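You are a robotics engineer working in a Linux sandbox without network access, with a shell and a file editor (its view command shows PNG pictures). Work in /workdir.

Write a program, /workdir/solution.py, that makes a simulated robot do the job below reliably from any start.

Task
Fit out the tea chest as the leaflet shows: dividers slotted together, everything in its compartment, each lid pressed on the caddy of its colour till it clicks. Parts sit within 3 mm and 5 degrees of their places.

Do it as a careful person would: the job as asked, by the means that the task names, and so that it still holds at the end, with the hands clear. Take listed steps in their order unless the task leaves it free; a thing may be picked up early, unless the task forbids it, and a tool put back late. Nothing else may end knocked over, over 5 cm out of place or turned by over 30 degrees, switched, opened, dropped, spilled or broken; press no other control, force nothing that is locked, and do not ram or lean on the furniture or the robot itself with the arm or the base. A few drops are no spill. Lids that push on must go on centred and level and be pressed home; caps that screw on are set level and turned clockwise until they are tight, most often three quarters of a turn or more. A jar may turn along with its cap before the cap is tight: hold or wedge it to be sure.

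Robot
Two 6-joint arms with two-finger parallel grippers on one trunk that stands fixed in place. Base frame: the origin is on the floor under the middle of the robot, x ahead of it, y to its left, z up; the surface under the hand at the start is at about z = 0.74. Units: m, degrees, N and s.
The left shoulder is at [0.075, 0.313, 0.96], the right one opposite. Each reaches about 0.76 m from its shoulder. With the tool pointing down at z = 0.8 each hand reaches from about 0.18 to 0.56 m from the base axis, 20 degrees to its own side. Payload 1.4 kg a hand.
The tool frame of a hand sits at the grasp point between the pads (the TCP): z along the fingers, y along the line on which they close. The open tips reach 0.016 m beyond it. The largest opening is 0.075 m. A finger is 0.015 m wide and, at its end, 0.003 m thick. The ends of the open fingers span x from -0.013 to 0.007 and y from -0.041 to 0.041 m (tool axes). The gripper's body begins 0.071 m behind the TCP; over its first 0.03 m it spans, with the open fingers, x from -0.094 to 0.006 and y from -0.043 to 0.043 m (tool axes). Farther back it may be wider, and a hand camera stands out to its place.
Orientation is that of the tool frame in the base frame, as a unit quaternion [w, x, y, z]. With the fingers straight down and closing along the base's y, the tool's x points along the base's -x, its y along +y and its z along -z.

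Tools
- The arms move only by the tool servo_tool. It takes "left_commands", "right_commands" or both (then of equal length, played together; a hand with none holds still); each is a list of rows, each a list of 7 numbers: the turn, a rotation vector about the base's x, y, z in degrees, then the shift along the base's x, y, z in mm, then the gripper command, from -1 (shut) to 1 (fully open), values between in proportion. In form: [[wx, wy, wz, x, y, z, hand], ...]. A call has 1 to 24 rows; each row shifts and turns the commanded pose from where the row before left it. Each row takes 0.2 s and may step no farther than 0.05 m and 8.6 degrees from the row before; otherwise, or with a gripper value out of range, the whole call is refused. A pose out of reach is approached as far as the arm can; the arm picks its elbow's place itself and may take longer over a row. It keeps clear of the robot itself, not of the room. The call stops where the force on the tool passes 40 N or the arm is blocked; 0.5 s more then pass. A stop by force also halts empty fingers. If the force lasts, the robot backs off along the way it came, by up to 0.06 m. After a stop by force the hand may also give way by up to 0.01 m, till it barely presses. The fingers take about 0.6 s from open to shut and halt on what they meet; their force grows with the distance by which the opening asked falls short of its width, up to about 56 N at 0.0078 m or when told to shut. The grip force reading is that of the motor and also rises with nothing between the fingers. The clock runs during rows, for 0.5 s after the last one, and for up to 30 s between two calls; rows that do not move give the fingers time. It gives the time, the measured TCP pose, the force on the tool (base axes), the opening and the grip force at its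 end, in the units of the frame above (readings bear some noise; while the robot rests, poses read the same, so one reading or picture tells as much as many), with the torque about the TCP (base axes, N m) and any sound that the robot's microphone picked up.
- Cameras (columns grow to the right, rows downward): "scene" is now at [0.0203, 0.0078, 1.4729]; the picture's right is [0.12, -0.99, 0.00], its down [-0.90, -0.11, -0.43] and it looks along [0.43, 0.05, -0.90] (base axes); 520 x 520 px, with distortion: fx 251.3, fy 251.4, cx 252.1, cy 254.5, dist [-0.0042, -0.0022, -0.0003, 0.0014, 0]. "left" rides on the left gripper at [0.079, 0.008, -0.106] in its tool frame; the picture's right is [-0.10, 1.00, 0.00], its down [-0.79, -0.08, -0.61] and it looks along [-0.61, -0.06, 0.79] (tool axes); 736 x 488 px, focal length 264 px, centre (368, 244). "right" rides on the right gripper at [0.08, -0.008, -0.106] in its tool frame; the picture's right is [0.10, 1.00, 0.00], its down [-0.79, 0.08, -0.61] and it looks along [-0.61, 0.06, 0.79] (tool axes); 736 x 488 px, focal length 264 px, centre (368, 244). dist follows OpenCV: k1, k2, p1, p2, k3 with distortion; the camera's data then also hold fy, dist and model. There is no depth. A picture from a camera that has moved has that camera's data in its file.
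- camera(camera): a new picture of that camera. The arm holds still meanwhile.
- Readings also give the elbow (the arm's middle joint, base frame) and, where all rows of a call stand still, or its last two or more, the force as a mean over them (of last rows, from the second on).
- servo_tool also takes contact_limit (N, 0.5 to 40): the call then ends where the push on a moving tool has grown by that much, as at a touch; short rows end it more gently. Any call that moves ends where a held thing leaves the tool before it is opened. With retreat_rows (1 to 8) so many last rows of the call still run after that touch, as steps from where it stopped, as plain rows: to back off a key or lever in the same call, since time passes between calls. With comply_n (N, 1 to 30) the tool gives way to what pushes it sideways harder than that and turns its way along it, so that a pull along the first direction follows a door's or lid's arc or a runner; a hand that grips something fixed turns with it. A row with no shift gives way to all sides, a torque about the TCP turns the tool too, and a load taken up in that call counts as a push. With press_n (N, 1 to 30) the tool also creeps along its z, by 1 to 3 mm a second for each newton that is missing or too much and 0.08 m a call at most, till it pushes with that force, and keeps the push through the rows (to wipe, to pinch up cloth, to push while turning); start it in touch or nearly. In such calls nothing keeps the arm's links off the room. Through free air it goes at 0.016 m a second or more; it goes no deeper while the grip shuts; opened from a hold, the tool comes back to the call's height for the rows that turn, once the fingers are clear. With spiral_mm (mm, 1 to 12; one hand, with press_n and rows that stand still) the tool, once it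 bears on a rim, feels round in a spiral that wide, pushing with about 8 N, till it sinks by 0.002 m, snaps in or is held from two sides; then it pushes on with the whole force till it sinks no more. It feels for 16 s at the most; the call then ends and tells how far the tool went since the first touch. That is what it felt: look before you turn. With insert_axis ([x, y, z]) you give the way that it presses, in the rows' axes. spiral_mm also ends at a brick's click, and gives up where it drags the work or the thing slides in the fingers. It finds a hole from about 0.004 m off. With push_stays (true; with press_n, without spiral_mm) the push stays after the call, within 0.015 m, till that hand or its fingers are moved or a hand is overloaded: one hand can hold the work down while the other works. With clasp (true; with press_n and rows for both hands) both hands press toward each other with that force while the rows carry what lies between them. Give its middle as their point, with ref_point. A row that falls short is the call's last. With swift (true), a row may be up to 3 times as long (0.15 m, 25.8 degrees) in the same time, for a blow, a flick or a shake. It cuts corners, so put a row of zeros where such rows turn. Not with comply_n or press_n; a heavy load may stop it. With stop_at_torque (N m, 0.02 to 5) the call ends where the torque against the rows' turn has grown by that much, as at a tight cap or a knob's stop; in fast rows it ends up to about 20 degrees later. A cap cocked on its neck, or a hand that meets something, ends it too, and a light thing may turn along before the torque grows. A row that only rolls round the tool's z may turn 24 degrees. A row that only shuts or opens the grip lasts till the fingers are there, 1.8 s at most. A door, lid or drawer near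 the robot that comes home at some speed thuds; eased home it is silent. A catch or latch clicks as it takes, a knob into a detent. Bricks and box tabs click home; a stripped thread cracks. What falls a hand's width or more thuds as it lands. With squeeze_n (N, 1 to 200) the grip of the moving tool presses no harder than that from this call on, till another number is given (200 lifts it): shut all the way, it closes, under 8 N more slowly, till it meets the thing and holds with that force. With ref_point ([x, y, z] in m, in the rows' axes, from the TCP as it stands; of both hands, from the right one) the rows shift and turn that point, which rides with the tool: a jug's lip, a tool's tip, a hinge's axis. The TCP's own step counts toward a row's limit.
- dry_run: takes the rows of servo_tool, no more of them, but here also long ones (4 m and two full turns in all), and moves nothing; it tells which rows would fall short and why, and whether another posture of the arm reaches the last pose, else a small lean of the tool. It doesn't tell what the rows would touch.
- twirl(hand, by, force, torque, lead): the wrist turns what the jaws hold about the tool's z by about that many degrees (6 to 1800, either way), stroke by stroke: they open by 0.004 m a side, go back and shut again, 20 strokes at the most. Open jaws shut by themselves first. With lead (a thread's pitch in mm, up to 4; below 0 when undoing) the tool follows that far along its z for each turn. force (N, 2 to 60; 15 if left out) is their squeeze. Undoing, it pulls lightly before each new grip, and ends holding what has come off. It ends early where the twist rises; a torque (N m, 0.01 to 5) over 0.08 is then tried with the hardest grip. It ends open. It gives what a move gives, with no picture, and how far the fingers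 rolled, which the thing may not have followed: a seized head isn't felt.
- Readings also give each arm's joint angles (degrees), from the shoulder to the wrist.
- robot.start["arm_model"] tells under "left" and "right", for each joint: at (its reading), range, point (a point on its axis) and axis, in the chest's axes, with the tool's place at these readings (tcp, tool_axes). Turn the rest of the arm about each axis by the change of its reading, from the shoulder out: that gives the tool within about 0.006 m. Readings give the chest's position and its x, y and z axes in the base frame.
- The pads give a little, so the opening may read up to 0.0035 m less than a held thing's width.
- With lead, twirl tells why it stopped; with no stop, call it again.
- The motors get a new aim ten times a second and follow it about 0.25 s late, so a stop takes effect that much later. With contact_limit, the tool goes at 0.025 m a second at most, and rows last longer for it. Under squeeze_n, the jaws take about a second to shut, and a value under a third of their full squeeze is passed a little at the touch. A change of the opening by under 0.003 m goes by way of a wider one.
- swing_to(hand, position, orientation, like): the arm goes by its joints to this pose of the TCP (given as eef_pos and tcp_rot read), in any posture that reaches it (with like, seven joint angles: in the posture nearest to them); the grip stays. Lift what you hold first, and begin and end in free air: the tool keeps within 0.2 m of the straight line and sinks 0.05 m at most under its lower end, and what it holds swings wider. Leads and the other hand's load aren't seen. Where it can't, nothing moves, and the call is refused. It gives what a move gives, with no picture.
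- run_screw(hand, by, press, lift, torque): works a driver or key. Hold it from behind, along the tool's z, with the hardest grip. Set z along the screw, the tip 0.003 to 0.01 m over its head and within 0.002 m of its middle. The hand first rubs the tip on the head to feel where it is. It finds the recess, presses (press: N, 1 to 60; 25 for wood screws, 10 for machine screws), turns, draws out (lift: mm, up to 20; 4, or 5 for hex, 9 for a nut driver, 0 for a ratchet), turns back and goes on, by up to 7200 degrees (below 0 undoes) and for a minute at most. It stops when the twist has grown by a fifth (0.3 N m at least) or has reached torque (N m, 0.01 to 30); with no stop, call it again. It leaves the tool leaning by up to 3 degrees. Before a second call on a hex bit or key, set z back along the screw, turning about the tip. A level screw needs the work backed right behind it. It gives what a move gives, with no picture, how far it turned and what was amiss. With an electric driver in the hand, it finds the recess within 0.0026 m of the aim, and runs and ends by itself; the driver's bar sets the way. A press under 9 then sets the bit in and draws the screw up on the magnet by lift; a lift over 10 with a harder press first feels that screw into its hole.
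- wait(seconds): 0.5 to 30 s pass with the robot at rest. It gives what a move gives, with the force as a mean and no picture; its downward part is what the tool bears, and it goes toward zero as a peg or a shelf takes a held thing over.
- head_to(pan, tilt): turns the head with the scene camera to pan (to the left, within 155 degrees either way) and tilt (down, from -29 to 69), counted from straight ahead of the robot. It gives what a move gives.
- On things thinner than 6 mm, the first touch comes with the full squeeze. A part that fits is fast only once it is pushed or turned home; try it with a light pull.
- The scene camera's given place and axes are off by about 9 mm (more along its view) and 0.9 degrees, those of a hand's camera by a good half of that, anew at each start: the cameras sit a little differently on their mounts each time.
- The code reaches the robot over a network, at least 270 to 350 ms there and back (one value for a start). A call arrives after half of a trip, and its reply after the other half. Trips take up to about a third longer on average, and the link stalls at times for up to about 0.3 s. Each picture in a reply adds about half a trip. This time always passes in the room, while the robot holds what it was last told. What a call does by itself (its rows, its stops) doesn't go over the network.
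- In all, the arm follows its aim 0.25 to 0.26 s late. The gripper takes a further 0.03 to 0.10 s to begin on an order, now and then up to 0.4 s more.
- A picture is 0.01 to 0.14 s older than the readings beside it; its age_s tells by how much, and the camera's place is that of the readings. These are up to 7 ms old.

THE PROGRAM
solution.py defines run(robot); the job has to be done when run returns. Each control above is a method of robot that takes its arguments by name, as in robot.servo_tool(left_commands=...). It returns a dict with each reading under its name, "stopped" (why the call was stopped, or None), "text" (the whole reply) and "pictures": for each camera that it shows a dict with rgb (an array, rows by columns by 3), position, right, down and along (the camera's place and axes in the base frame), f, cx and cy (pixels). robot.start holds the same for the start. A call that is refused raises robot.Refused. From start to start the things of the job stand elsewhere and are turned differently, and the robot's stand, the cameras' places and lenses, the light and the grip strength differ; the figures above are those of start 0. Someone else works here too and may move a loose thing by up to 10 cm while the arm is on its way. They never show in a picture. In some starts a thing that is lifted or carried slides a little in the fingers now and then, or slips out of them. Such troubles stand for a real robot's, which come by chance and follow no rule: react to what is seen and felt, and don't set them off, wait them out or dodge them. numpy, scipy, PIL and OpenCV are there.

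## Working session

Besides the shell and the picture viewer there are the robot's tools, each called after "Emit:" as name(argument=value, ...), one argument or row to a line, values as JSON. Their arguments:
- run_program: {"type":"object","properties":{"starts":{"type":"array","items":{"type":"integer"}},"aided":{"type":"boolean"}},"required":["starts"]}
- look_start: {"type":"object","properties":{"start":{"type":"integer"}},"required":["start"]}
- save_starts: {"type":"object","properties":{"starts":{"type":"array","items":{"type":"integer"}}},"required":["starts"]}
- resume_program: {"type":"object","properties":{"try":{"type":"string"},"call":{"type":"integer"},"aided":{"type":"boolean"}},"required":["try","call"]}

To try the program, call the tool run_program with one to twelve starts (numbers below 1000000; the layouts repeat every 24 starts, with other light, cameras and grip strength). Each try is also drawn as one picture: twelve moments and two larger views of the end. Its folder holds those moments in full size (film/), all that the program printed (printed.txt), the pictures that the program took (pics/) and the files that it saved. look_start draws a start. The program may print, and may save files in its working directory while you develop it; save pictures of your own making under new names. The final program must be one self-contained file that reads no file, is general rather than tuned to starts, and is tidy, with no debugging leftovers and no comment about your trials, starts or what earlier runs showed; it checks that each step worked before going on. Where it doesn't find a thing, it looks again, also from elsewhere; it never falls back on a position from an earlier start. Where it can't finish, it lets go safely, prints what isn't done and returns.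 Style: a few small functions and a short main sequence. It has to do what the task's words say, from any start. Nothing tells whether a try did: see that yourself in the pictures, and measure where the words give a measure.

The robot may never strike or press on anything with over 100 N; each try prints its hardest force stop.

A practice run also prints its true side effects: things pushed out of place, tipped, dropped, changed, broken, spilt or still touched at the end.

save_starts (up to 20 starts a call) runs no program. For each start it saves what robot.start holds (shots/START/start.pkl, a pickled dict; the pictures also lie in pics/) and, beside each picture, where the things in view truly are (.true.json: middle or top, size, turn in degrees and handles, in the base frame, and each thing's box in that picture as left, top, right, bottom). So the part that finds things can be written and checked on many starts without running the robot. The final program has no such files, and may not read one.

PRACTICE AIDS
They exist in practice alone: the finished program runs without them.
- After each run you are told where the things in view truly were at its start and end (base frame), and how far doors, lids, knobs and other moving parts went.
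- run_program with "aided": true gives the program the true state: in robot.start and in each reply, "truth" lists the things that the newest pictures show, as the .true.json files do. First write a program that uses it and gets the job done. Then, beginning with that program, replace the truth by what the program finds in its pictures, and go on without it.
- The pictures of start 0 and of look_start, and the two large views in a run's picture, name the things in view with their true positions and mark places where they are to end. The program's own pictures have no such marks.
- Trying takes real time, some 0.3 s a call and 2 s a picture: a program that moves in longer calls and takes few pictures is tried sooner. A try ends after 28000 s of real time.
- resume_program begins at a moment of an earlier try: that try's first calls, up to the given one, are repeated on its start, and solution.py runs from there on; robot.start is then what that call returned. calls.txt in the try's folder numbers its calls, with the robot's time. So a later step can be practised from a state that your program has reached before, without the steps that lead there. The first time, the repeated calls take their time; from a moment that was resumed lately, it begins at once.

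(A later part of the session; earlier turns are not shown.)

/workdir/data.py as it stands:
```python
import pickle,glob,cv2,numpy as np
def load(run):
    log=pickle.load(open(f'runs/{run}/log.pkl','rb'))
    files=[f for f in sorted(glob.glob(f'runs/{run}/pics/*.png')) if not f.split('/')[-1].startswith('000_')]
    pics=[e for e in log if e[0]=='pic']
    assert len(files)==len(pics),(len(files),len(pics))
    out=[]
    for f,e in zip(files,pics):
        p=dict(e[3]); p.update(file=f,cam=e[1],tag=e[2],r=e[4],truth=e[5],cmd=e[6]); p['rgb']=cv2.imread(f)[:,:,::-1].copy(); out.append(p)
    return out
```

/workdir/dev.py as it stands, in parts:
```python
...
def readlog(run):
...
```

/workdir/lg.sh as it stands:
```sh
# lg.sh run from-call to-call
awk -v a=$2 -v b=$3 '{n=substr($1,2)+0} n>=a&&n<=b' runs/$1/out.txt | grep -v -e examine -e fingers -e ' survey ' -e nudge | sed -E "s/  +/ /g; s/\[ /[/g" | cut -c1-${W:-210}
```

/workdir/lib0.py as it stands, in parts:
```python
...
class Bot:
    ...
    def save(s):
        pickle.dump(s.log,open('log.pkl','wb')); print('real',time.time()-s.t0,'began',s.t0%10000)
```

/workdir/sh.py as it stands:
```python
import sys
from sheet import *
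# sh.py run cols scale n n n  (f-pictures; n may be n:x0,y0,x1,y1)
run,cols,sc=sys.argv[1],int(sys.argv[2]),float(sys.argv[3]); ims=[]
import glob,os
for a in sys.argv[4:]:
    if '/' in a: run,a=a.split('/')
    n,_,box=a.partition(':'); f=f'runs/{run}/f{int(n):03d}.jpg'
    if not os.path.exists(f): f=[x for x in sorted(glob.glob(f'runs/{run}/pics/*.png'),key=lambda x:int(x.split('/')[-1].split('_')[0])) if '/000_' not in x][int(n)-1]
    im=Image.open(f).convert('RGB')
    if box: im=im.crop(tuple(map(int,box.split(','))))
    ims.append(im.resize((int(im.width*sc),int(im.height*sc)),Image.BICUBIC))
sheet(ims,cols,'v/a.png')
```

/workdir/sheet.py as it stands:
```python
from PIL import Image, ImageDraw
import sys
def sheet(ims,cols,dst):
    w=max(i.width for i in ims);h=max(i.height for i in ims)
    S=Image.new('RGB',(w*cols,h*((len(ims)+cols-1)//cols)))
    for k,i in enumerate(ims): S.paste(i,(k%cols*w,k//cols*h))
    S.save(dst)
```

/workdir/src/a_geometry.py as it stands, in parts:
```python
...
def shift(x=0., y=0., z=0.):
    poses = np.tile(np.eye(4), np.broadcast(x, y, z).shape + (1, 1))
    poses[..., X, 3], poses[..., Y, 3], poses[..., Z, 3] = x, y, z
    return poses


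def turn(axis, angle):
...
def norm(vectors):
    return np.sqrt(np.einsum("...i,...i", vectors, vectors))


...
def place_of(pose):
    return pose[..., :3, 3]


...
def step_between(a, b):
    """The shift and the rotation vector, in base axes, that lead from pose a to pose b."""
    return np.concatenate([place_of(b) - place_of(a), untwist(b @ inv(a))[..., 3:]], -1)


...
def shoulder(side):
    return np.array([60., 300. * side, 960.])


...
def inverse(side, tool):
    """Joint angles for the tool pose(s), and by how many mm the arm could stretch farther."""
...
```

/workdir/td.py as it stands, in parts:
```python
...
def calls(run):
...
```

```bash
cd /workdir; cat > tf.py <<'E'
from dev import *
D=pickle.load(open('/tmp/calls.pkl','rb'))
seqs=[]; last={}
for d in D:
    key=d['run'],d['side']; small=d['n']==1 and .05<norm(step_between(d['C0'],d['C1'])[:3])<5
    b=turn(Z,np.degrees(np.arctan2(*(place_of(d['C1'])-shoulder(d['side']))[1::-1])))[:3,:3]
    e=step_between(d['C1'],d['Q1']); e=np.r_[e[:3]@b,e[3:]@b]; dc=step_between(d['C0'],d['C1']); dc=np.r_[dc[:3]@b,dc[3:]@b]
    if small and key in last: last[key].append((e,dc))
    else: last[key]=[(e,dc)]; seqs.append(last[key])
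for lag in(1,2,3,4,5):
    print('lag',lag,np.std([s[k][0]-s[k-lag][0] for s in seqs for k in range(lag+1,len(s))],0))
print('first',np.std([s[1][0]-s[0][0] for s in seqs if len(s)>1],0))
for a in range(6):
    rows=[(s[k][0][a]-s[k-1][0][a],s[k-2][0][a]-s[k-1][0][a],s[k-3][0][a]-s[k-1][0][a],s[k][1][a],s[k-1][1][a],s[k-2][1][a]) for s in seqs for k in range(3,len(s))]; A=np.array(rows)
    w=np.linalg.lstsq(A[:,1:],A[:,0],rcond=None)[0]; print(a,len(A),w,'sd %.2f res %.2f'%(A[:,0].std(),(A[:,0]-A[:,1:]@w).std()))
Z0=[step_between(d['Q0'],d['Q1']) for d in D if norm(step_between(d['C0'],d['C1'])[:3])<.01]; print('zero',len(Z0),np.std(Z0,0))
E
python3 tf.py
```

```text
lag 1 [0.91 0.72 1.64 0.14 0.22 0.14]
lag 2 [1.26 0.86 2.3  0.2  0.32 0.2 ]
lag 3 [1.44 0.99 2.73 0.26 0.37 0.22]
lag 4 [1.53 1.12 3.13 0.28 0.42 0.26]
lag 5 [1.45 1.32 3.1  0.29 0.43 0.27]
first [1.11 0.84 2.32 0.21 0.31 0.2 ]
0 438 [ 1.92  0.35 -2.8   0.25  0.17] sd 0.88 res 0.86
1 438 [-17.72   0.1   22.4   -4.6    0.03] sd 0.71 res 0.66
2 438 [ 0.54 -0.13 -0.71  0.33 -0.12] sd 1.59 res 1.58
3 438 [-5.61 -0.39  7.31 -1.06  0.01] sd 0.13 res 0.13
4 438 [-6.76  0.4   7.83 -2.11  0.2 ] sd 0.21 res 0.21
5 438 [-2.5   0.2   2.96 -0.67 -0.  ] sd 0.14 res 0.14
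zero 87 [0.91 0.74 3.72 0.2  0.26 0.13]
```

```bash
cd /workdir; W=250 sh lg.sh 012_start5 560 590; echo; grep -B3 -A2 'would meet' runs/012_start8/out.txt | head -30 | cut -c1-250; grep -h 'would meet' runs/012_start[0126]/out.txt runs/012_start22/out.txt | cut -c1-200
```

```text
[562 p181 t908] lean left 3 miss [0.03 -0.23 -0.64 -0.07 -0.05 -0.05] F [0.2 -0.7 -0.8] [0.02, 0.02, -0.01]
[563 p181 t910] move left 4 miss [-0.43 -0.17 1.32 -0.1 -0.4 -0.06] F [-0.4 0.4 -0.1]
[564 p182 t910] chest left [-0.95 -1.34 -0.17 -0.47 0.05 -0.15] q 0.93 shown 0.42 [0.33 0.32 0.33 0.12 0.15 0.1 ]
[572 p182 t919] release [-0.33 0.58 2.29 0.32 0.26 0. ]
[574 p182 t922] move left 5 miss [-1.19 -0.48 -6.19 -0.11 0.44 0.01] F [3.5 0. -1.3]
[575 p183 t922] chest left [-0.06 -1.49 0.73 -0.45 -0.01 -0.09] q 0.95 shown 0.49 [0.33 0.32 0.34 0.13 0.16 0.11]
[575 p183 t922] sight green caddy [0.31 0.93 0.43 -0.14 0.2 4.06] q 0.68 0.52 shown 0.83 [0.4 0.33 0.51 0.25 0.27 2.66]
[575 p183 t922] TRUTH stowed green caddy [27.72 113.25 7.44 -0.1 0.2 36.05] [('long divider', [0.509, 0.134, 0.767], -90.0, 0), ('green tea caddy', [0.537, 0.247, 0.778], 170.0, 0), ('green caddy lid', [0.476, -0.301, 0.756], -33.0, 0)]
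[575 p183 t922] DONE green caddy at y = 112 mm 1.35
[575 p183 t922] PLAN yellow caddy at y = 56 mm right 11.20
[576 p183 t927] move left 14 miss [-1.31 1.35 4.31 0.14 0.51 0.13] F [1.9 -1.1 0.4]
[577 p183 t931] move right 15 miss [0.83 -2.34 1.91 0.03 0.22 0. ] F [-2.4 1.1 0.1]
[578 p184 t931] sight yellow caddy [-1.29 -1.05 -2.63 0.18 0.8 0.46] q 0.77 0.67 shown 1.00 [0.36 0.33 0.37 0.19 0.18 1.21]
[578 p184 t931] take yellow caddy right 11.16 tilt 39.35 40.00 at [605.99 -392.81 739.42 0.15 0.63 8.86]
[579 p184 t934] move right 3 miss [-1.59 0.92 -2.82 -0.07 -0.23 -0.06] F [-2.3 0.4 0.7]
[580 p185 t934] sight yellow caddy [0.15 1.63 -0.11 0.21 0.41 1.88] q 0.76 0.74 shown 1.00 [0.36 0.33 0.35 0.19 0.21 2.23]
[581 p185 t936] move right 4 miss [2.03 -1.22 3. -0.12 0.06 -0.09] F [-1.4 0.9 0.6]
[584 p185 t940] gripped yellow caddy 44.50 [-1.54 0.2 -2.94 0.28 0.04 0.16]
[584 p185 t940] destination False [326.42 264.72 740. 0. -0. 60. ] tilt 39.92
[586 p185 t947] TEXT right hand out of reach, approached as far as the arm can: row 4 (row 4: the arm would meet the other arm; short by 0.012 m and 1.0 degrees)
[586 p185 t947] move right 34 miss [6.58 -7.44 77.57 -0.64 0.33 -0.74] F [-4.7 -8.4 -1.7]
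[586 p185 t947] SETBACK the right arm did not get where it was sent
[586 p185 t947] destination False [326.42 264.72 740. 0. -0. 60. ] tilt 39.92
[587 p185 t949] TEXT right hand out of reach, approached as far as the arm can: row 2 (row 2: the arm would meet the other arm; short by 0.011 m and 2.0 degrees)
[587 p185 t949] move right 8 miss [6.55 -5.86 85.11 -0.48 0.26 -0.67] F [-1.7 -4.2 -0.7]
[587 p185 t949] SETBACK the right arm did not get where it was sent
[587 p185 t949] destination False [326.42 264.72 740. 0. -0. 60. ] tilt 39.92
[588 p185 t950] TEXT right hand out of reach, approached as far as the arm can: row 2 (row 2: the arm would meet the other arm; short by 0.009 m and 1.0 degrees)
[588 p185 t950] move right 8 miss [6.65 -5.76 85. -0.48 0.27 -0.67] F [-1.6 -3.3 -1.4]
[588 p185 t950] SETBACK the right arm did not get where it was sent
[588 p185 t950] destination False [326.42 264.72 740. 0. -0. 60. ] tilt 39.92
[589 p185 t952] TEXT right hand out of reach, approached as far as the arm can: row 2 (row 2: the arm would meet the other arm; short by 0.009 m and 1.0 degrees)
[589 p185 t952] move right 8 miss [6.65 -5.76 85.1 -0.48 0.27 -0.67] F [-1.9 -3.3 -1.5]
[589 p185 t952] SETBACK the right arm did not get where it was sent
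[589 p185 t952] destination False [326.42 264.72 740. 0. -0. 60. ] tilt 39.92
[590 p185 t953] TEXT right hand out of reach, approached as far as the arm can: row 2 (row 2: the arm would meet the other arm; short by 0.01 m and 1.0 degrees)
[590 p185 t953] move right 8 miss [6.65 -5.76 85.1 -0.48 0.27 -0.67] F [-2. -3.7 -0.3]
[590 p185 t953] SETBACK the right arm did not get where it was sent
[590 p185 t953] destination False [326.42 264.72 740. 0. -0. 60. ] tilt 39.92
```

```bash
cd /workdir; python3 -c "
from PIL import Image
im=Image.open('runs/012_start5/film.png'); print(im.size); im.thumbnail((1500,1500)); im.save('v/a.png')"; ls runs/012_start5/film
```

```text
(1280, 1000)
00_0s.png
01_36s.png
02_67s.png
03_108s.png
04_163s.png
05_237s.png
06_294s.png
07_411s.png
08_510s.png
09_702s.png
10_828s.png
11_968s.png
```

View /workdir/v/a.png

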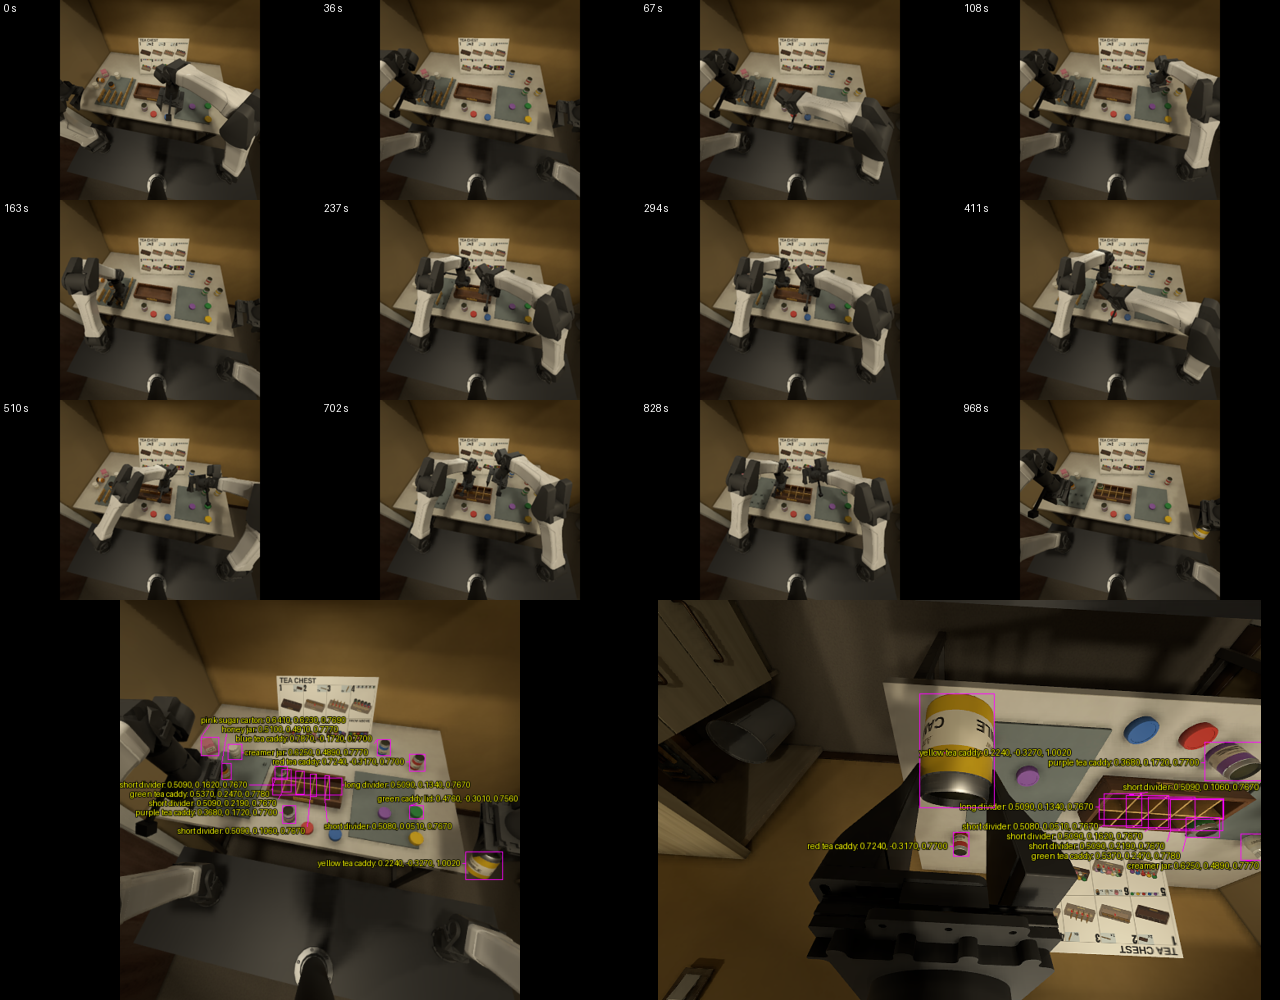

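```bash
cd /workdir; grep -e 'examine wood' -e search -e bounds -e missing runs/012_start22/out.txt | sed -E "s/  +/ /g; s/\[ /[/g" | head -40 | cut -c1-160; sh lg.sh 012_start22 52 84 | grep -v ' move '; echo; grep -e 'examine wood long' runs/012_start2/out.txt | head -3;  sh lg.sh 012_start2 54 74; grep -B9 'passed its limit' runs/012_start0/out.txt | head -10| cut -c1-200
```

```text
[53 p24 t111] examine wood long divider False [433.04 347.03 764.9 ] 0.52 [520.99 344.09 762.55 -0.2 0.13 -0.2 ]
[53 p24 t111] examine wood long divider False [366.97 347.03 764.9 ] 0.61 [496.13 346.44 760.38 0.27 7.36 179.3 ]
[53 p24 t111] examine wood long divider False [483.87 347.03 764.9 ] 0.51 [567.15 343.98 760.98 -0.11 0.75 -0.38]
[53 p24 t111] examine wood long divider False [427.96 391.38 764.9 ] 0.50 [602.91 343.77 761.1 1.25 0.07 179.57]
[53 p24 t111] examine wood long divider False [397.46 347.03 764.9 ] 0.55 [495.93 346.66 760.54 -0.53 6.72 179.68]
[53 p24 t111] examine wood long divider False [458.46 385.04 764.9 ] 0.57 [496.21 346.98 761.14 0.09 7.58 179.38]
[53 p24 t111] examine wood long divider False [382.21 435.72 764.9 ] 0.47 [496.9 346.68 761.52 -0.16 8.9 179.26]
[53 p24 t111] examine wood short divider False [433.04 347.03 764.9 ] 0.78 [416.23 388.98 765.19 -0.6 -0.04 -0.59]
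[53 p24 t111] examine wood short divider False [433.04 347.03 764.9 ] 0.65 [486.8 345.18 767.51 0.34 -0.71 0.01]
[53 p24 t111] examine wood short divider False [366.97 347.03 764.9 ] 0.67 [476.8 345.76 763.78 0.13 -1.35 -0.44]
[53 p24 t111] examine wood short divider False [366.97 347.03 764.9 ] 0.68 [411.5 348.95 766.04 -2.39 -0.71 -1.46]
[53 p24 t111] examine wood short divider False [382.21 435.72 764.9 ] 0.76 [416.62 439.42 765.73 0.03 -0.23 -0.44]
[53 p24 t111] examine wood long divider False [575.36 347.03 764.9 ] 0.63 [503.59 345.87 760.15 -0.09 -0.03 -0.37]
[53 p24 t111] examine wood long divider False [392.38 492.74 764.9 ] 0.30 [499.41 489.65 763.46 0.5 0.01 -0.17]
[53 p24 t111] examine wood long divider False [427.96 492.74 764.9 ] 0.29 [333.03 542.41 760.77 0.36 -2.76 179.67]
[53 p24 t111] examine wood long divider False [616.02 347.03 764.9 ] 0.65 [501.05 343.19 759.78 2.1 0.02 -0.88]
[53 p24 t111] examine wood long divider False [458.46 543.42 764.9 ] 0.25 [330.62 542.19 765.65 1.86 0.22 -0.36]
[53 p24 t111] examine wood long divider False [392.38 543.42 764.9 ] 0.29 [499.43 489.59 762.89 0.05 -0.71 179.84]
[53 p24 t111] examine wood long divider False [427.96 543.42 764.9 ] 0.24 [471.5 541.69 762.98 1.67 -0.08 -0.17]
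[53 p24 t111] examine wood long divider False [575.36 347.03 764.9 ] 0.63 [503.59 345.87 760.15 -0.09 -0.03 -0.37]
[53 p24 t111] examine wood long divider False [616.02 347.03 764.9 ] 0.65 [501.05 343.19 759.78 2.1 0.02 -0.88]
[53 p24 t111] bounds [[-234. -598. 0.]
 [482. 606. 1000.]] missing ['wood long divider', 'red caddy']
[79 p36 t194] examine wood long divider False [412.71 543.42 764.9 ] 0.49 [502.7 542.16 761.24 -0.22 -0.48 -0.33]
[79 p36 t194] examine wood long divider False [443.21 543.42 764.9 ] 0.48 [501.88 540.76 763.8 -0.57 -0.05 179.76]
[79 p36 t194] examine wood long divider False [372.05 543.42 764.9 ] 0.47 [501.76 540.27 764.67 0.24 -0.63 -0.4 ]
[79 p36 t194] examine wood long divider False [392.38 492.74 764.9 ] 0.39 [368.96 490.88 762.92 1.06 -0.88 -0.51]
[79 p36 t194] examine wood long divider False [438.13 492.74 764.9 ] 0.46 [335.88 542.29 761.24 -0.21 0.43 179.85]
[79 p36 t194] examine wood long divider False [473.71 543.42 764.9 ] 0.47 [501.97 541.06 763.23 -0.37 -0.04 179.81]
[79 p36 t194] examine wood long divider False [468.62 492.74 764.9 ] 0.46 [336.69 542.81 760.33 -0.06 0.56 179.9 ]
[79 p36 t194] search wood long divider [502.86 542.08 742.24 -0.22 -0.48 -0.33]
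[117 p49 t284] examine wood long divider False [516.1 195. 764.9] 0.33 [515.35 185.36 767.52 1.39 0.8 83.59]
[117 p49 t284] examine wood long divider False [521.17 230.5 764.9 ] 0.40 [521.23 304.55 762.46 -1.22 -0.82 87.39]
[117 p49 t284] examine wood long divider False [516.1 164.58 764.9 ] 0.42 [518.42 209.06 766.96 1.73 0.84 83.38]
[117 p49 t284] examine wood long divider False [556.67 311.62 764.9 ] 0.43 [530.82 317.69 767.38 1.69 1.1 83.67]
[117 p49 t284] examine wood long divider False [500.89 311.62 764.9 ] 0.42 [531.05 319.69 767.04 1.83 1.25 83.75]
[117 p49 t284] examine wood long divider False [470.47 311.62 764.9 ] 0.34 [516.79 213.45 760.07 -0.63 -1.29 87.44]
[117 p49 t284] examine wood long divider False [409.63 311.62 764.9 ] 0 
[117 p49 t284] examine wood long divider True [516.1 195. 764.9] 0 
[117 p49 t284] examine wood long divider True [521.17 230.5 764.9 ] 0.19 [503.2 262.45 740.29 71.44 66.76 67.54]
[53 p24 t111] bounds [[-234. -598. 0.]
[53 p24 t111] cwd /workdir/runs/012_start22
[53 p24 t111] start [22]
[79 p36 t194] search wood long divider [502.86 542.08 742.24 -0.22 -0.48 -0.33]
[79 p36 t194] PLAN wood long divider at y = 0 mm left 0.92
[81 p37 t212] sight wood long divider [1.4 -4.32 -1.47 -0.53 -0.2 -0.2 ] q 0.49 0.47 shown 1.00 [1.23 0.41 3.74 0.31 0.58 0.14]
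[81 p37 t212] take wood long divider left 0.92 tilt 5.73 5.00 at [504.26 537.76 740.77 -0.76 -0.68 -0.53]
[83 p38 t215] sight wood long divider [0.83 -0.68 0.32 1. 0.4 -0.02] q 0.58 0.59 shown 0.86 [0.82 0.35 1.92 0.24 0.46 0.13]

[55 p25 t121] examine wood long divider False [445.39 244.81 764.9 ] 0.63 [315.61 291.57 764.66  -0.49  -1.15 179.91]
[55 p25 t121] examine wood long divider False [379.65  93.84 764.9 ] 0.72 [488.41  95.69 754.44  -2.1   -0.03  -0.25]
[82 p32 t203] examine wood long divider False [388.14  99.46 764.9 ] 0.66 [481.3   95.56 767.46   0.18   0.26  -0.44]
[55 p25 t121] move right 16 miss [-2.86 -4.29 -4.03 0.1 0.84 -0.12] F [1.1 0.1 1.1]
[55 p25 t121] bounds [[-234. -602. 0.]
[55 p25 t121] cwd /workdir/runs/012_start2
[55 p25 t121] start [2]
[55 p25 t121] PLAN wood long divider at y = 0 mm right 1.19
[56 p25 t156] move right 22 miss [2.86 3.37 0.52 0.26 -0.33 0.08] F [-1.5 0.2 -0.1]
[57 p26 t156] sight wood long divider [-2.52 5.09 0.5 1.23 0.33 0.31] q 0.88 0.89 shown 1.00 [1.18 0.32 3.51 0.24 0.54 0.11]
[57 p26 t156] take wood long divider right 1.14 tilt 9.74 10.00 at [485.9 100.08 735.95 -0.87 0.3 0.06]
[58 p26 t159] move right 5 miss [-0.23 -1.53 0.68 -0.17 -0.42 -0.28] F [2.7 1.8 -0.3]
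[59 p27 t159] sight wood long divider [-0.02 1.07 0.6 0.55 0.47 0.1 ] q 0.91 0.99 shown 0.89 [0.83 0.33 1.77 0.21 0.41 0.11]
[60 p27 t162] move right 4 miss [1.44 -2.12 -1.04 -0.17 0.3 -0.14] F [-0.2 -0.4 0.5]
[63 p27 t165] TEXT stopped in row 1 (right hand): the force on the tool passed its limit at 40 N (the readings are from after the stop); the commanded pose is now the measured one
[63 p27 t165] SETBACK the right arm was stopped: stopped in row 1 (right hand): the force on the tool passed its limit at 40 N (the readings are from after the stop); the commanded pose is now the measured one
[63 p27 t165] PLAN wood long divider at y = 0 mm right 1.14
[64 p27 t167] move right 6 miss [0.39 0.09 -0.6 0.05 -0.16 0.01] F [8.7 10.8 1.1]
[65 p28 t167] sight wood long divider [-0.7 0.61 1.28 0.33 -0.54 -0.18] q 0.94 0.93 shown 1.00 [1.19 0.34 3.38 0.25 0.53 0.11]
[65 p28 t167] take wood long divider right 1.08 tilt 9.78 10.00 at [485.17 101.76 737.83 0. 0.22 -0.01]
[66 p28 t170] move right 4 miss [-2.94 -3.04 -6.53 -0.63 0.48 0.27] F [3.7 2.8 0.2]
[67 p29 t170] sight wood long divider [0.48 0.09 0.57 -0.43 0.41 0.06] q 0.96 0.93 shown 0.82 [0.85 0.34 1.75 0.22 0.4 0.11]
[70 p29 t174] move right 4 miss [-1.79 -1.18 -2.48 -0.41 0.18 -0.15] F [0.7 0.4 1.3]
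[72 p29 t177] gripped wood long divider 12.40 [0.39 -1.18 -3. -0.55 0.07 0.18]
[73 p29 t178] SETBACK the wood long divider was missed
[105 p37 t241]   chest right [ 3.01  2.63  0.44 -0.25  0.08  0.04] q 0.98 shown 0.38 [0.41 0.52 0.45 0.21 0.15 0.16]
[105 p37 t241]   load yellow caddy by right [-0.55 -0.08  0.36 -0.29  0.59  0.18] q 0.77 0.85 shown 0.83 [0.34 0.33 0.38 0.36 0.23 0.54]
[105 p37 t241] TRUTH held yellow caddy [ 7.23 41.69 91.75  0.4   1.19 37.22] [('long divider', [0.488, 0.246, 0.767], 0.0, 0), ('yellow tea caddy', [0.52, 0.074, 0.862], 33.0, 1)]
[105 p37 t241] destination True [535.52  92.6  747.16  -0.21   0.17  41.15] tilt 30.37
[106 p37 t244]   move right 4 miss [ 5.45  1.06  0.2   0.67 -0.76  0.19] F [-13.8 -10.7  -1.3]
[107 p38 t244]   chest right [ 6.76 13.7   4.1   0.64 -0.62 -1.93] q 0.53 shown 0.40 [0.44 0.97 0.41 0.21 0.26 0.19]
[107 p38 t244]   chest right [16.14  9.08  5.77  0.61  1.43  0.12] q 0.81 shown 0.43 [0.38 0.58 0.36 0.16 0.14 0.15]
[107 p38 t244]   load yellow caddy by right [-0.02  0.07 -0.07  0.14  0.08 -0.09] q 0.76 0.93 shown 0.83 [0.34 0.34 0.38 0.36 0.23 0.54]
[107 p38 t244] TRUTH held yellow caddy [ 6.37 39.91 34.73 -1.81  0.18 41.54] [('long divider', [0.488, 0.246, 0.767], 0.0, 0), ('yellow tea caddy', [0.526, 0.075, 0.802], 37.0, 1)]
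[108 p38 t246] TEXT stopped in row 1 (right hand): the force on the tool passed its limit at 40 N (the readings are from after the stop); the commanded pose is now the measured one
```

```bash
cd /workdir; python3 - <<'E'
from dev import *
L=readlog('012_start0')
for i in range(103,113):
    n,k,r=L[i]; print(i,n,r['right_eef_pos'],r['right_joint angles'],r['right_elbow'],r['right_force'],r['left_eef_pos'],[t['centre'] for t in r.get('truth') or [] if t['name']=='yellow tea caddy'])
    if n=='servo_tool': print('    ',np.array(k['right_commands']).round(1).tolist()[:6])
E
W=200 sh lg.sh 012_start0 108 125; python3 sh.py 012_start0 2 1 37 38
```

```text
103 servo_tool [0.4862, -0.3666, 0.8181] [-8.7, 25.4, 0.0, 117.0, 2.8, 89.5, -3.5] [0.1911, -0.3196, 1.1989] [-0.6, -0.5, 0.7] [0.2311, 0.3308, 1.0226] [[0.489, -0.364, 0.778]]
     [[-0.0, -0.0, -0.0, 0.0, 0.0, 0.0, -1.0], [-0.0, -0.0, -0.0, 0.0, 0.0, 0.0, -1.0]]
104 servo_tool [0.519, 0.0922, 0.9056] [40.9, 62.2, 0.0, 31.3, 51.4, 92.0, 3.0] [0.2544, -0.1319, 1.0825] [-6.9, -5.2, -3.1] [0.231, 0.3309, 1.0225] [[0.52, 0.074, 0.862]]
     [[-0.1, -0.7, -0.0, 3.4, -0.8, 28.3, -1.0], [0.0, 0.0, -0.0, -0.1, -0.3, 20.8, -1.0], [0.0, 0.0, -0.0, -0.1, -0.3, 20.8, -1.0], [-0.0, 0.0, -0.0, -0.1, -0.3, 20.8, -1.0], [-0.0, -0.0, -0.0, 0.0, 0.0, 0.0, -1.0], [-0.0, 0.7, 2.4, 19.5, 22.8, -1.0, -1.0]]
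[108 p38 t246] TEXT stopped in row 1 (right hand): the force on the tool passed its limit at 40 N (the readings are from after the stop); the commanded pose is now the measured one
[108 p38 t246] SETBACK the right arm was stopped: stopped in row 1 (right hand): the force on the tool passed its limit at 40 N (the readings are from after the stop); the commanded pose is now the me
[108 p38 t246] destination False [399.16 110.91 740. -0. 0. 50. ] tilt 30.67
[109 p38 t250] move right 14 miss [5.71 6.63 20.09 1.92 -1.86 -0.18] F [3.6 4.2 1.6]
[110 p38 t253] lean right 9 miss [-2.07 -4.11 1.5 -0.21 0.17 -0.11] F [-1.9 -1.5 3.1] [-0.15, 0.12, -0.02]
[112 p38 t257] move right 6 miss [-1.38 -3.49 -6.52 -0.71 0.46 -0.03] F [-0.7 0.2 -1.3]
[112 p38 t257] PLAN yellow caddy at y = 56 mm left 3.14
[113 p38 t263] move right 21 miss [-1.56 1.25 2.37 0.15 -0.18 0.23] F [1.5 0.3 0.9]
[114 p38 t267] move left 13 miss [2.83 1.13 2.17 -0.47 -0.17 -0.31] F [-1.6 1.4 0. ]
[115 p39 t267] sight yellow caddy [-0.25 -0.27 0.22 -0.2 -0.08 1. ] q 0.83 0.56 shown 1.00 [0.33 0.37 0.45 0.2 0.21 2.46]
[115 p39 t267] take yellow caddy left 3.16 tilt 20.16 20.00 at [396.67 106.31 740.22 -0.22 0.01 51. ]
[116 p39 t269] move left 3 miss [-1.52 -0.33 -1.77 0.46 0.16 -0.13] F [-0.6 -0.2 0.9]
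[117 p40 t269] sight yellow caddy [-0.39 -0.02 0.17 0.16 0.18 -0.53] q 0.73 0.61 shown 1.00 [0.38 0.33 0.43 0.2 0.22 3.28]
[118 p40 t272] move left 4 miss [0.18 -0.99 -0.79 0.02 0.04 0.11] F [1. -0.3 1.3]
[119 p40 t274] gripped yellow caddy 44.30 [0.09 -0.48 -1.89 -0.09 0.07 0.09]
[120 p40 t277] move left 13 miss [0.69 1.48 -0.29 0.12 0.1 0.06] F [1.8 -1.1 0.5]
[121 p41 t277] chest left [-19. -9.99 -0.21 -0.08 0.15 0.05] q 0.95 shown 0.60 [0.34 0.35 0.41 0.15 0.19 0.12]
[121 p41 t277] load yellow caddy by left [-0.82 -0.01 -0.37 -0.05 0.47 0.01] q 0.80 0.80 shown 0.81 [0.34 0.34 0.38 0.3 0.22 0.58]
[121 p41 t277] TRUTH held yellow caddy [43.99 69.75 93.47 0.57 2.1 -43.01] [('long divider', [0.488, 0.246, 0.767], 0.0, 0), ('yellow tea caddy', [0.558, 0.102, 0.863], 31.0, 2)]
[121 p41 t277] destination True [532.5 91.72 746.63 -0.01 0.18 47.07] tilt 20.29
[122 p41 t282] move left 16 miss [-0.7 -2.43 0.24 0.43 -0.25 -0.13] F [-5. 3.9 -1.2]
[123 p42 t282] chest left [-0.71 -4.06 -0.9 0.2 -0.06 -0.23] q 1.00 shown 0.37 [0.39 0.6 0.43 0.21 0.25 0.16]
[123 p42 t282] load yellow caddy by left [-0.1 -0.08 0.05 -0.23 0.23 0.06] q 0.94 0.87 shown 0.81 [0.34 0.33 0.38 0.28 0.19 0.58]
[123 p42 t282] TRUTH held yellow caddy [27.62 57.15 52.62 0.25 0.3 47.3 ] [('long divider', [0.488, 0.246, 0.767], 0.0, 0), ('yellow tea caddy', [0.54, 0.09, 0.822], 121.0, 1)]Traceback (most recent call last):
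  File "<stdin>", line 4, in <module>
KeyError: 'right_eef_pos'
```

View /workdir/v/a.png

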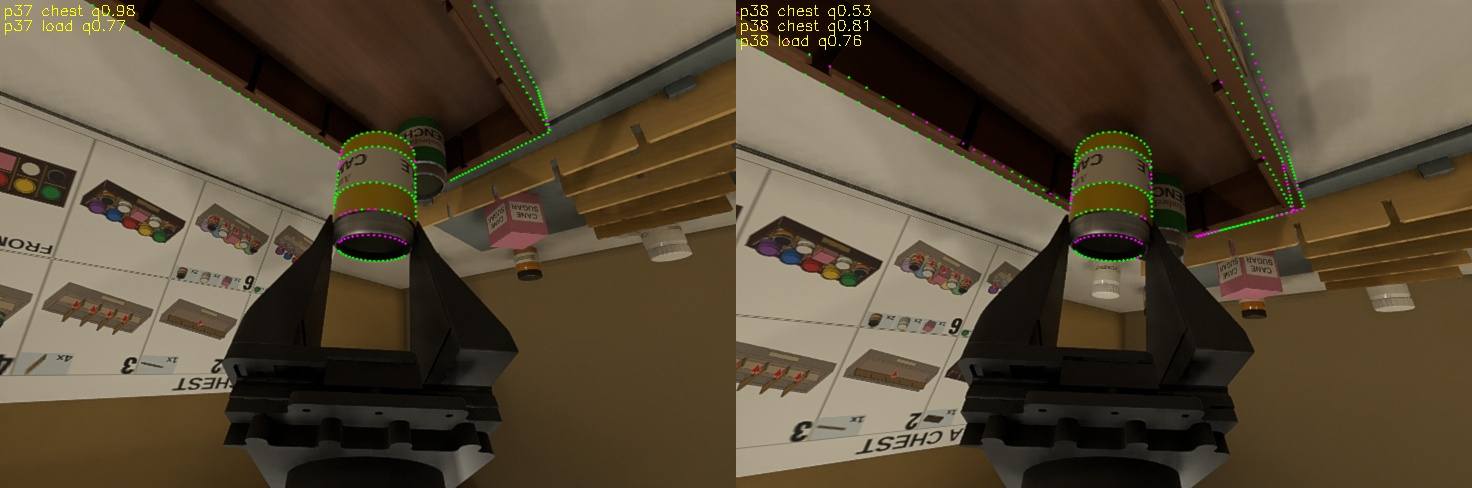

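```bash
cd /workdir; python3 - <<'E'
from dev import *
L=readlog('012_start0')
for i in range(104,111):
    n,k,r=L[i]
    if n=='servo_tool':
        w,x,y,z=r['right_tcp_rot']; p=shift(*np.multiply(r['right_eef_pos'],1000)); p[:3,:3]=Rotation.from_quat([x,y,z,w]).as_matrix()
        print(i,n,r['right_eef_pos'],r['right_joint angles'],inverse(-1,p),r['right_force'],[t['centre'] for t in r.get('truth') or [] if t['name']=='yellow tea caddy'])
        print('    ',np.array(k['right_commands']).round(1).tolist()[-6:])
    else: print(i,r['pictures']['right']['position'],r['pictures']['right']['age_s'])
E
```

```text
104 servo_tool [0.519, 0.0922, 0.9056] [40.9, 62.2, 0.0, 31.3, 51.4, 92.0, 3.0] (array([40.88, 62.12, 31.57, 51.26, 92.15,  3.03]), np.float64(6.218748468052354)) [-6.9, -5.2, -3.1] [[0.52, 0.074, 0.862]]
     [[0.1, -0.0, 2.9, -9.0, 33.3, -2.1, -1.0], [0.1, -0.0, 2.9, -12.0, 32.6, -2.6, -1.0], [0.1, -0.0, 2.9, -14.9, 31.5, -3.1, -1.0], [0.1, 0.0, 2.9, -17.7, 30.2, -3.5, -1.0], [0.0, 0.0, 0.0, -0.0, 0.0, 0.0, -1.0], [-0.0, 0.0, 0.0, 0.0, 0.0, 0.0, -1.0]]
105 [0.42 0.01 0.95] 0.032
106 servo_tool [0.5402, 0.105, 0.8673] [40.3, 70.7, 0.0, 24.4, 47.8, 90.0, -1.8] (array([40.3 , 70.34, 25.08, 47.44, 90.14, -1.77]), np.float64(2.516474043279345)) [-13.8, -10.7, -1.3] [[0.527, 0.076, 0.804]]
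     [[0.5, -0.7, 1.4, 7.8, 3.5, -8.7, -1.0], [-0.1, -0.4, 1.1, 4.7, 3.6, -9.7, -1.0], [-0.3, -0.0, 1.1, 2.1, 1.4, -12.5, -1.0], [0.2, -0.7, 1.1, 4.2, 3.2, -7.1, -1.0], [0.0, -0.0, -0.0, 0.0, 0.0, 0.0, -1.0]]
107 [0.44 0.01 0.9 ] 0.032
108 servo_tool [0.527, 0.0907, 0.8351] [39.7, 72.2, 0.0, 26.3, 50.4, 88.8, -1.8] (array([39.7 , 72.12, 26.51, 50.29, 88.75, -1.78]), np.float64(3.1882478349790517)) [9.2, 8.0, -1.4] [[0.524, 0.071, 0.801]]
     [[1.3, 0.3, 0.1, 1.9, -2.3, 10.7, -1.0]]
109 servo_tool [0.4038, 0.1325, 0.8444] [51.9, 43.3, 0.0, 82.1, 15.6, 91.6, 0.9] (array([51.96, 43.33, 82.12, 15.56, 91.73,  0.99]), np.float64(89.1202037953284)) [3.6, 4.2, 1.6] [[0.428, 0.133, 0.824]]
     [[-0.6, 0.5, 0.0, -0.6, -0.7, -23.3, -1.0], [0.0, -0.0, 0.0, -0.2, -0.1, -16.4, -1.0], [0.0, -0.0, 0.0, -0.2, -0.1, -16.4, -1.0], [0.0, -0.0, 0.0, -0.2, -0.1, -16.3, -1.0], [0.0, -0.0, 0.0, -0.2, -0.1, -16.3, -1.0], [-0.0, -0.0, 0.0, 0.0, 0.0, 0.0, -1.0]]
110 servo_tool [0.3963, 0.1221, 0.8121] [51.8, 45.6, 0.0, 84.6, 13.8, 91.4, 0.9] (array([51.8 , 45.5 , 84.8 , 13.67, 91.38,  0.92]), np.float64(96.01248004372599)) [-1.9, -1.5, 3.1] [[0.405, 0.105, 0.77]]
     [[-0.2, 0.2, 0.0, -0.3, -1.0, -3.7, -1.0], [-0.2, 0.2, 0.0, -0.3, -1.0, -3.7, -1.0], [-0.2, 0.2, -0.0, -0.3, -1.0, -3.7, -1.0], [-0.2, 0.2, 0.0, -0.6, -0.7, -3.7, -1.0], [-0.2, 0.2, 0.0, -0.6, -0.7, -3.7, -1.0], [0.0, 0.0, -0.0, 0.0, 0.0, 0.0, -1.0]]
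```

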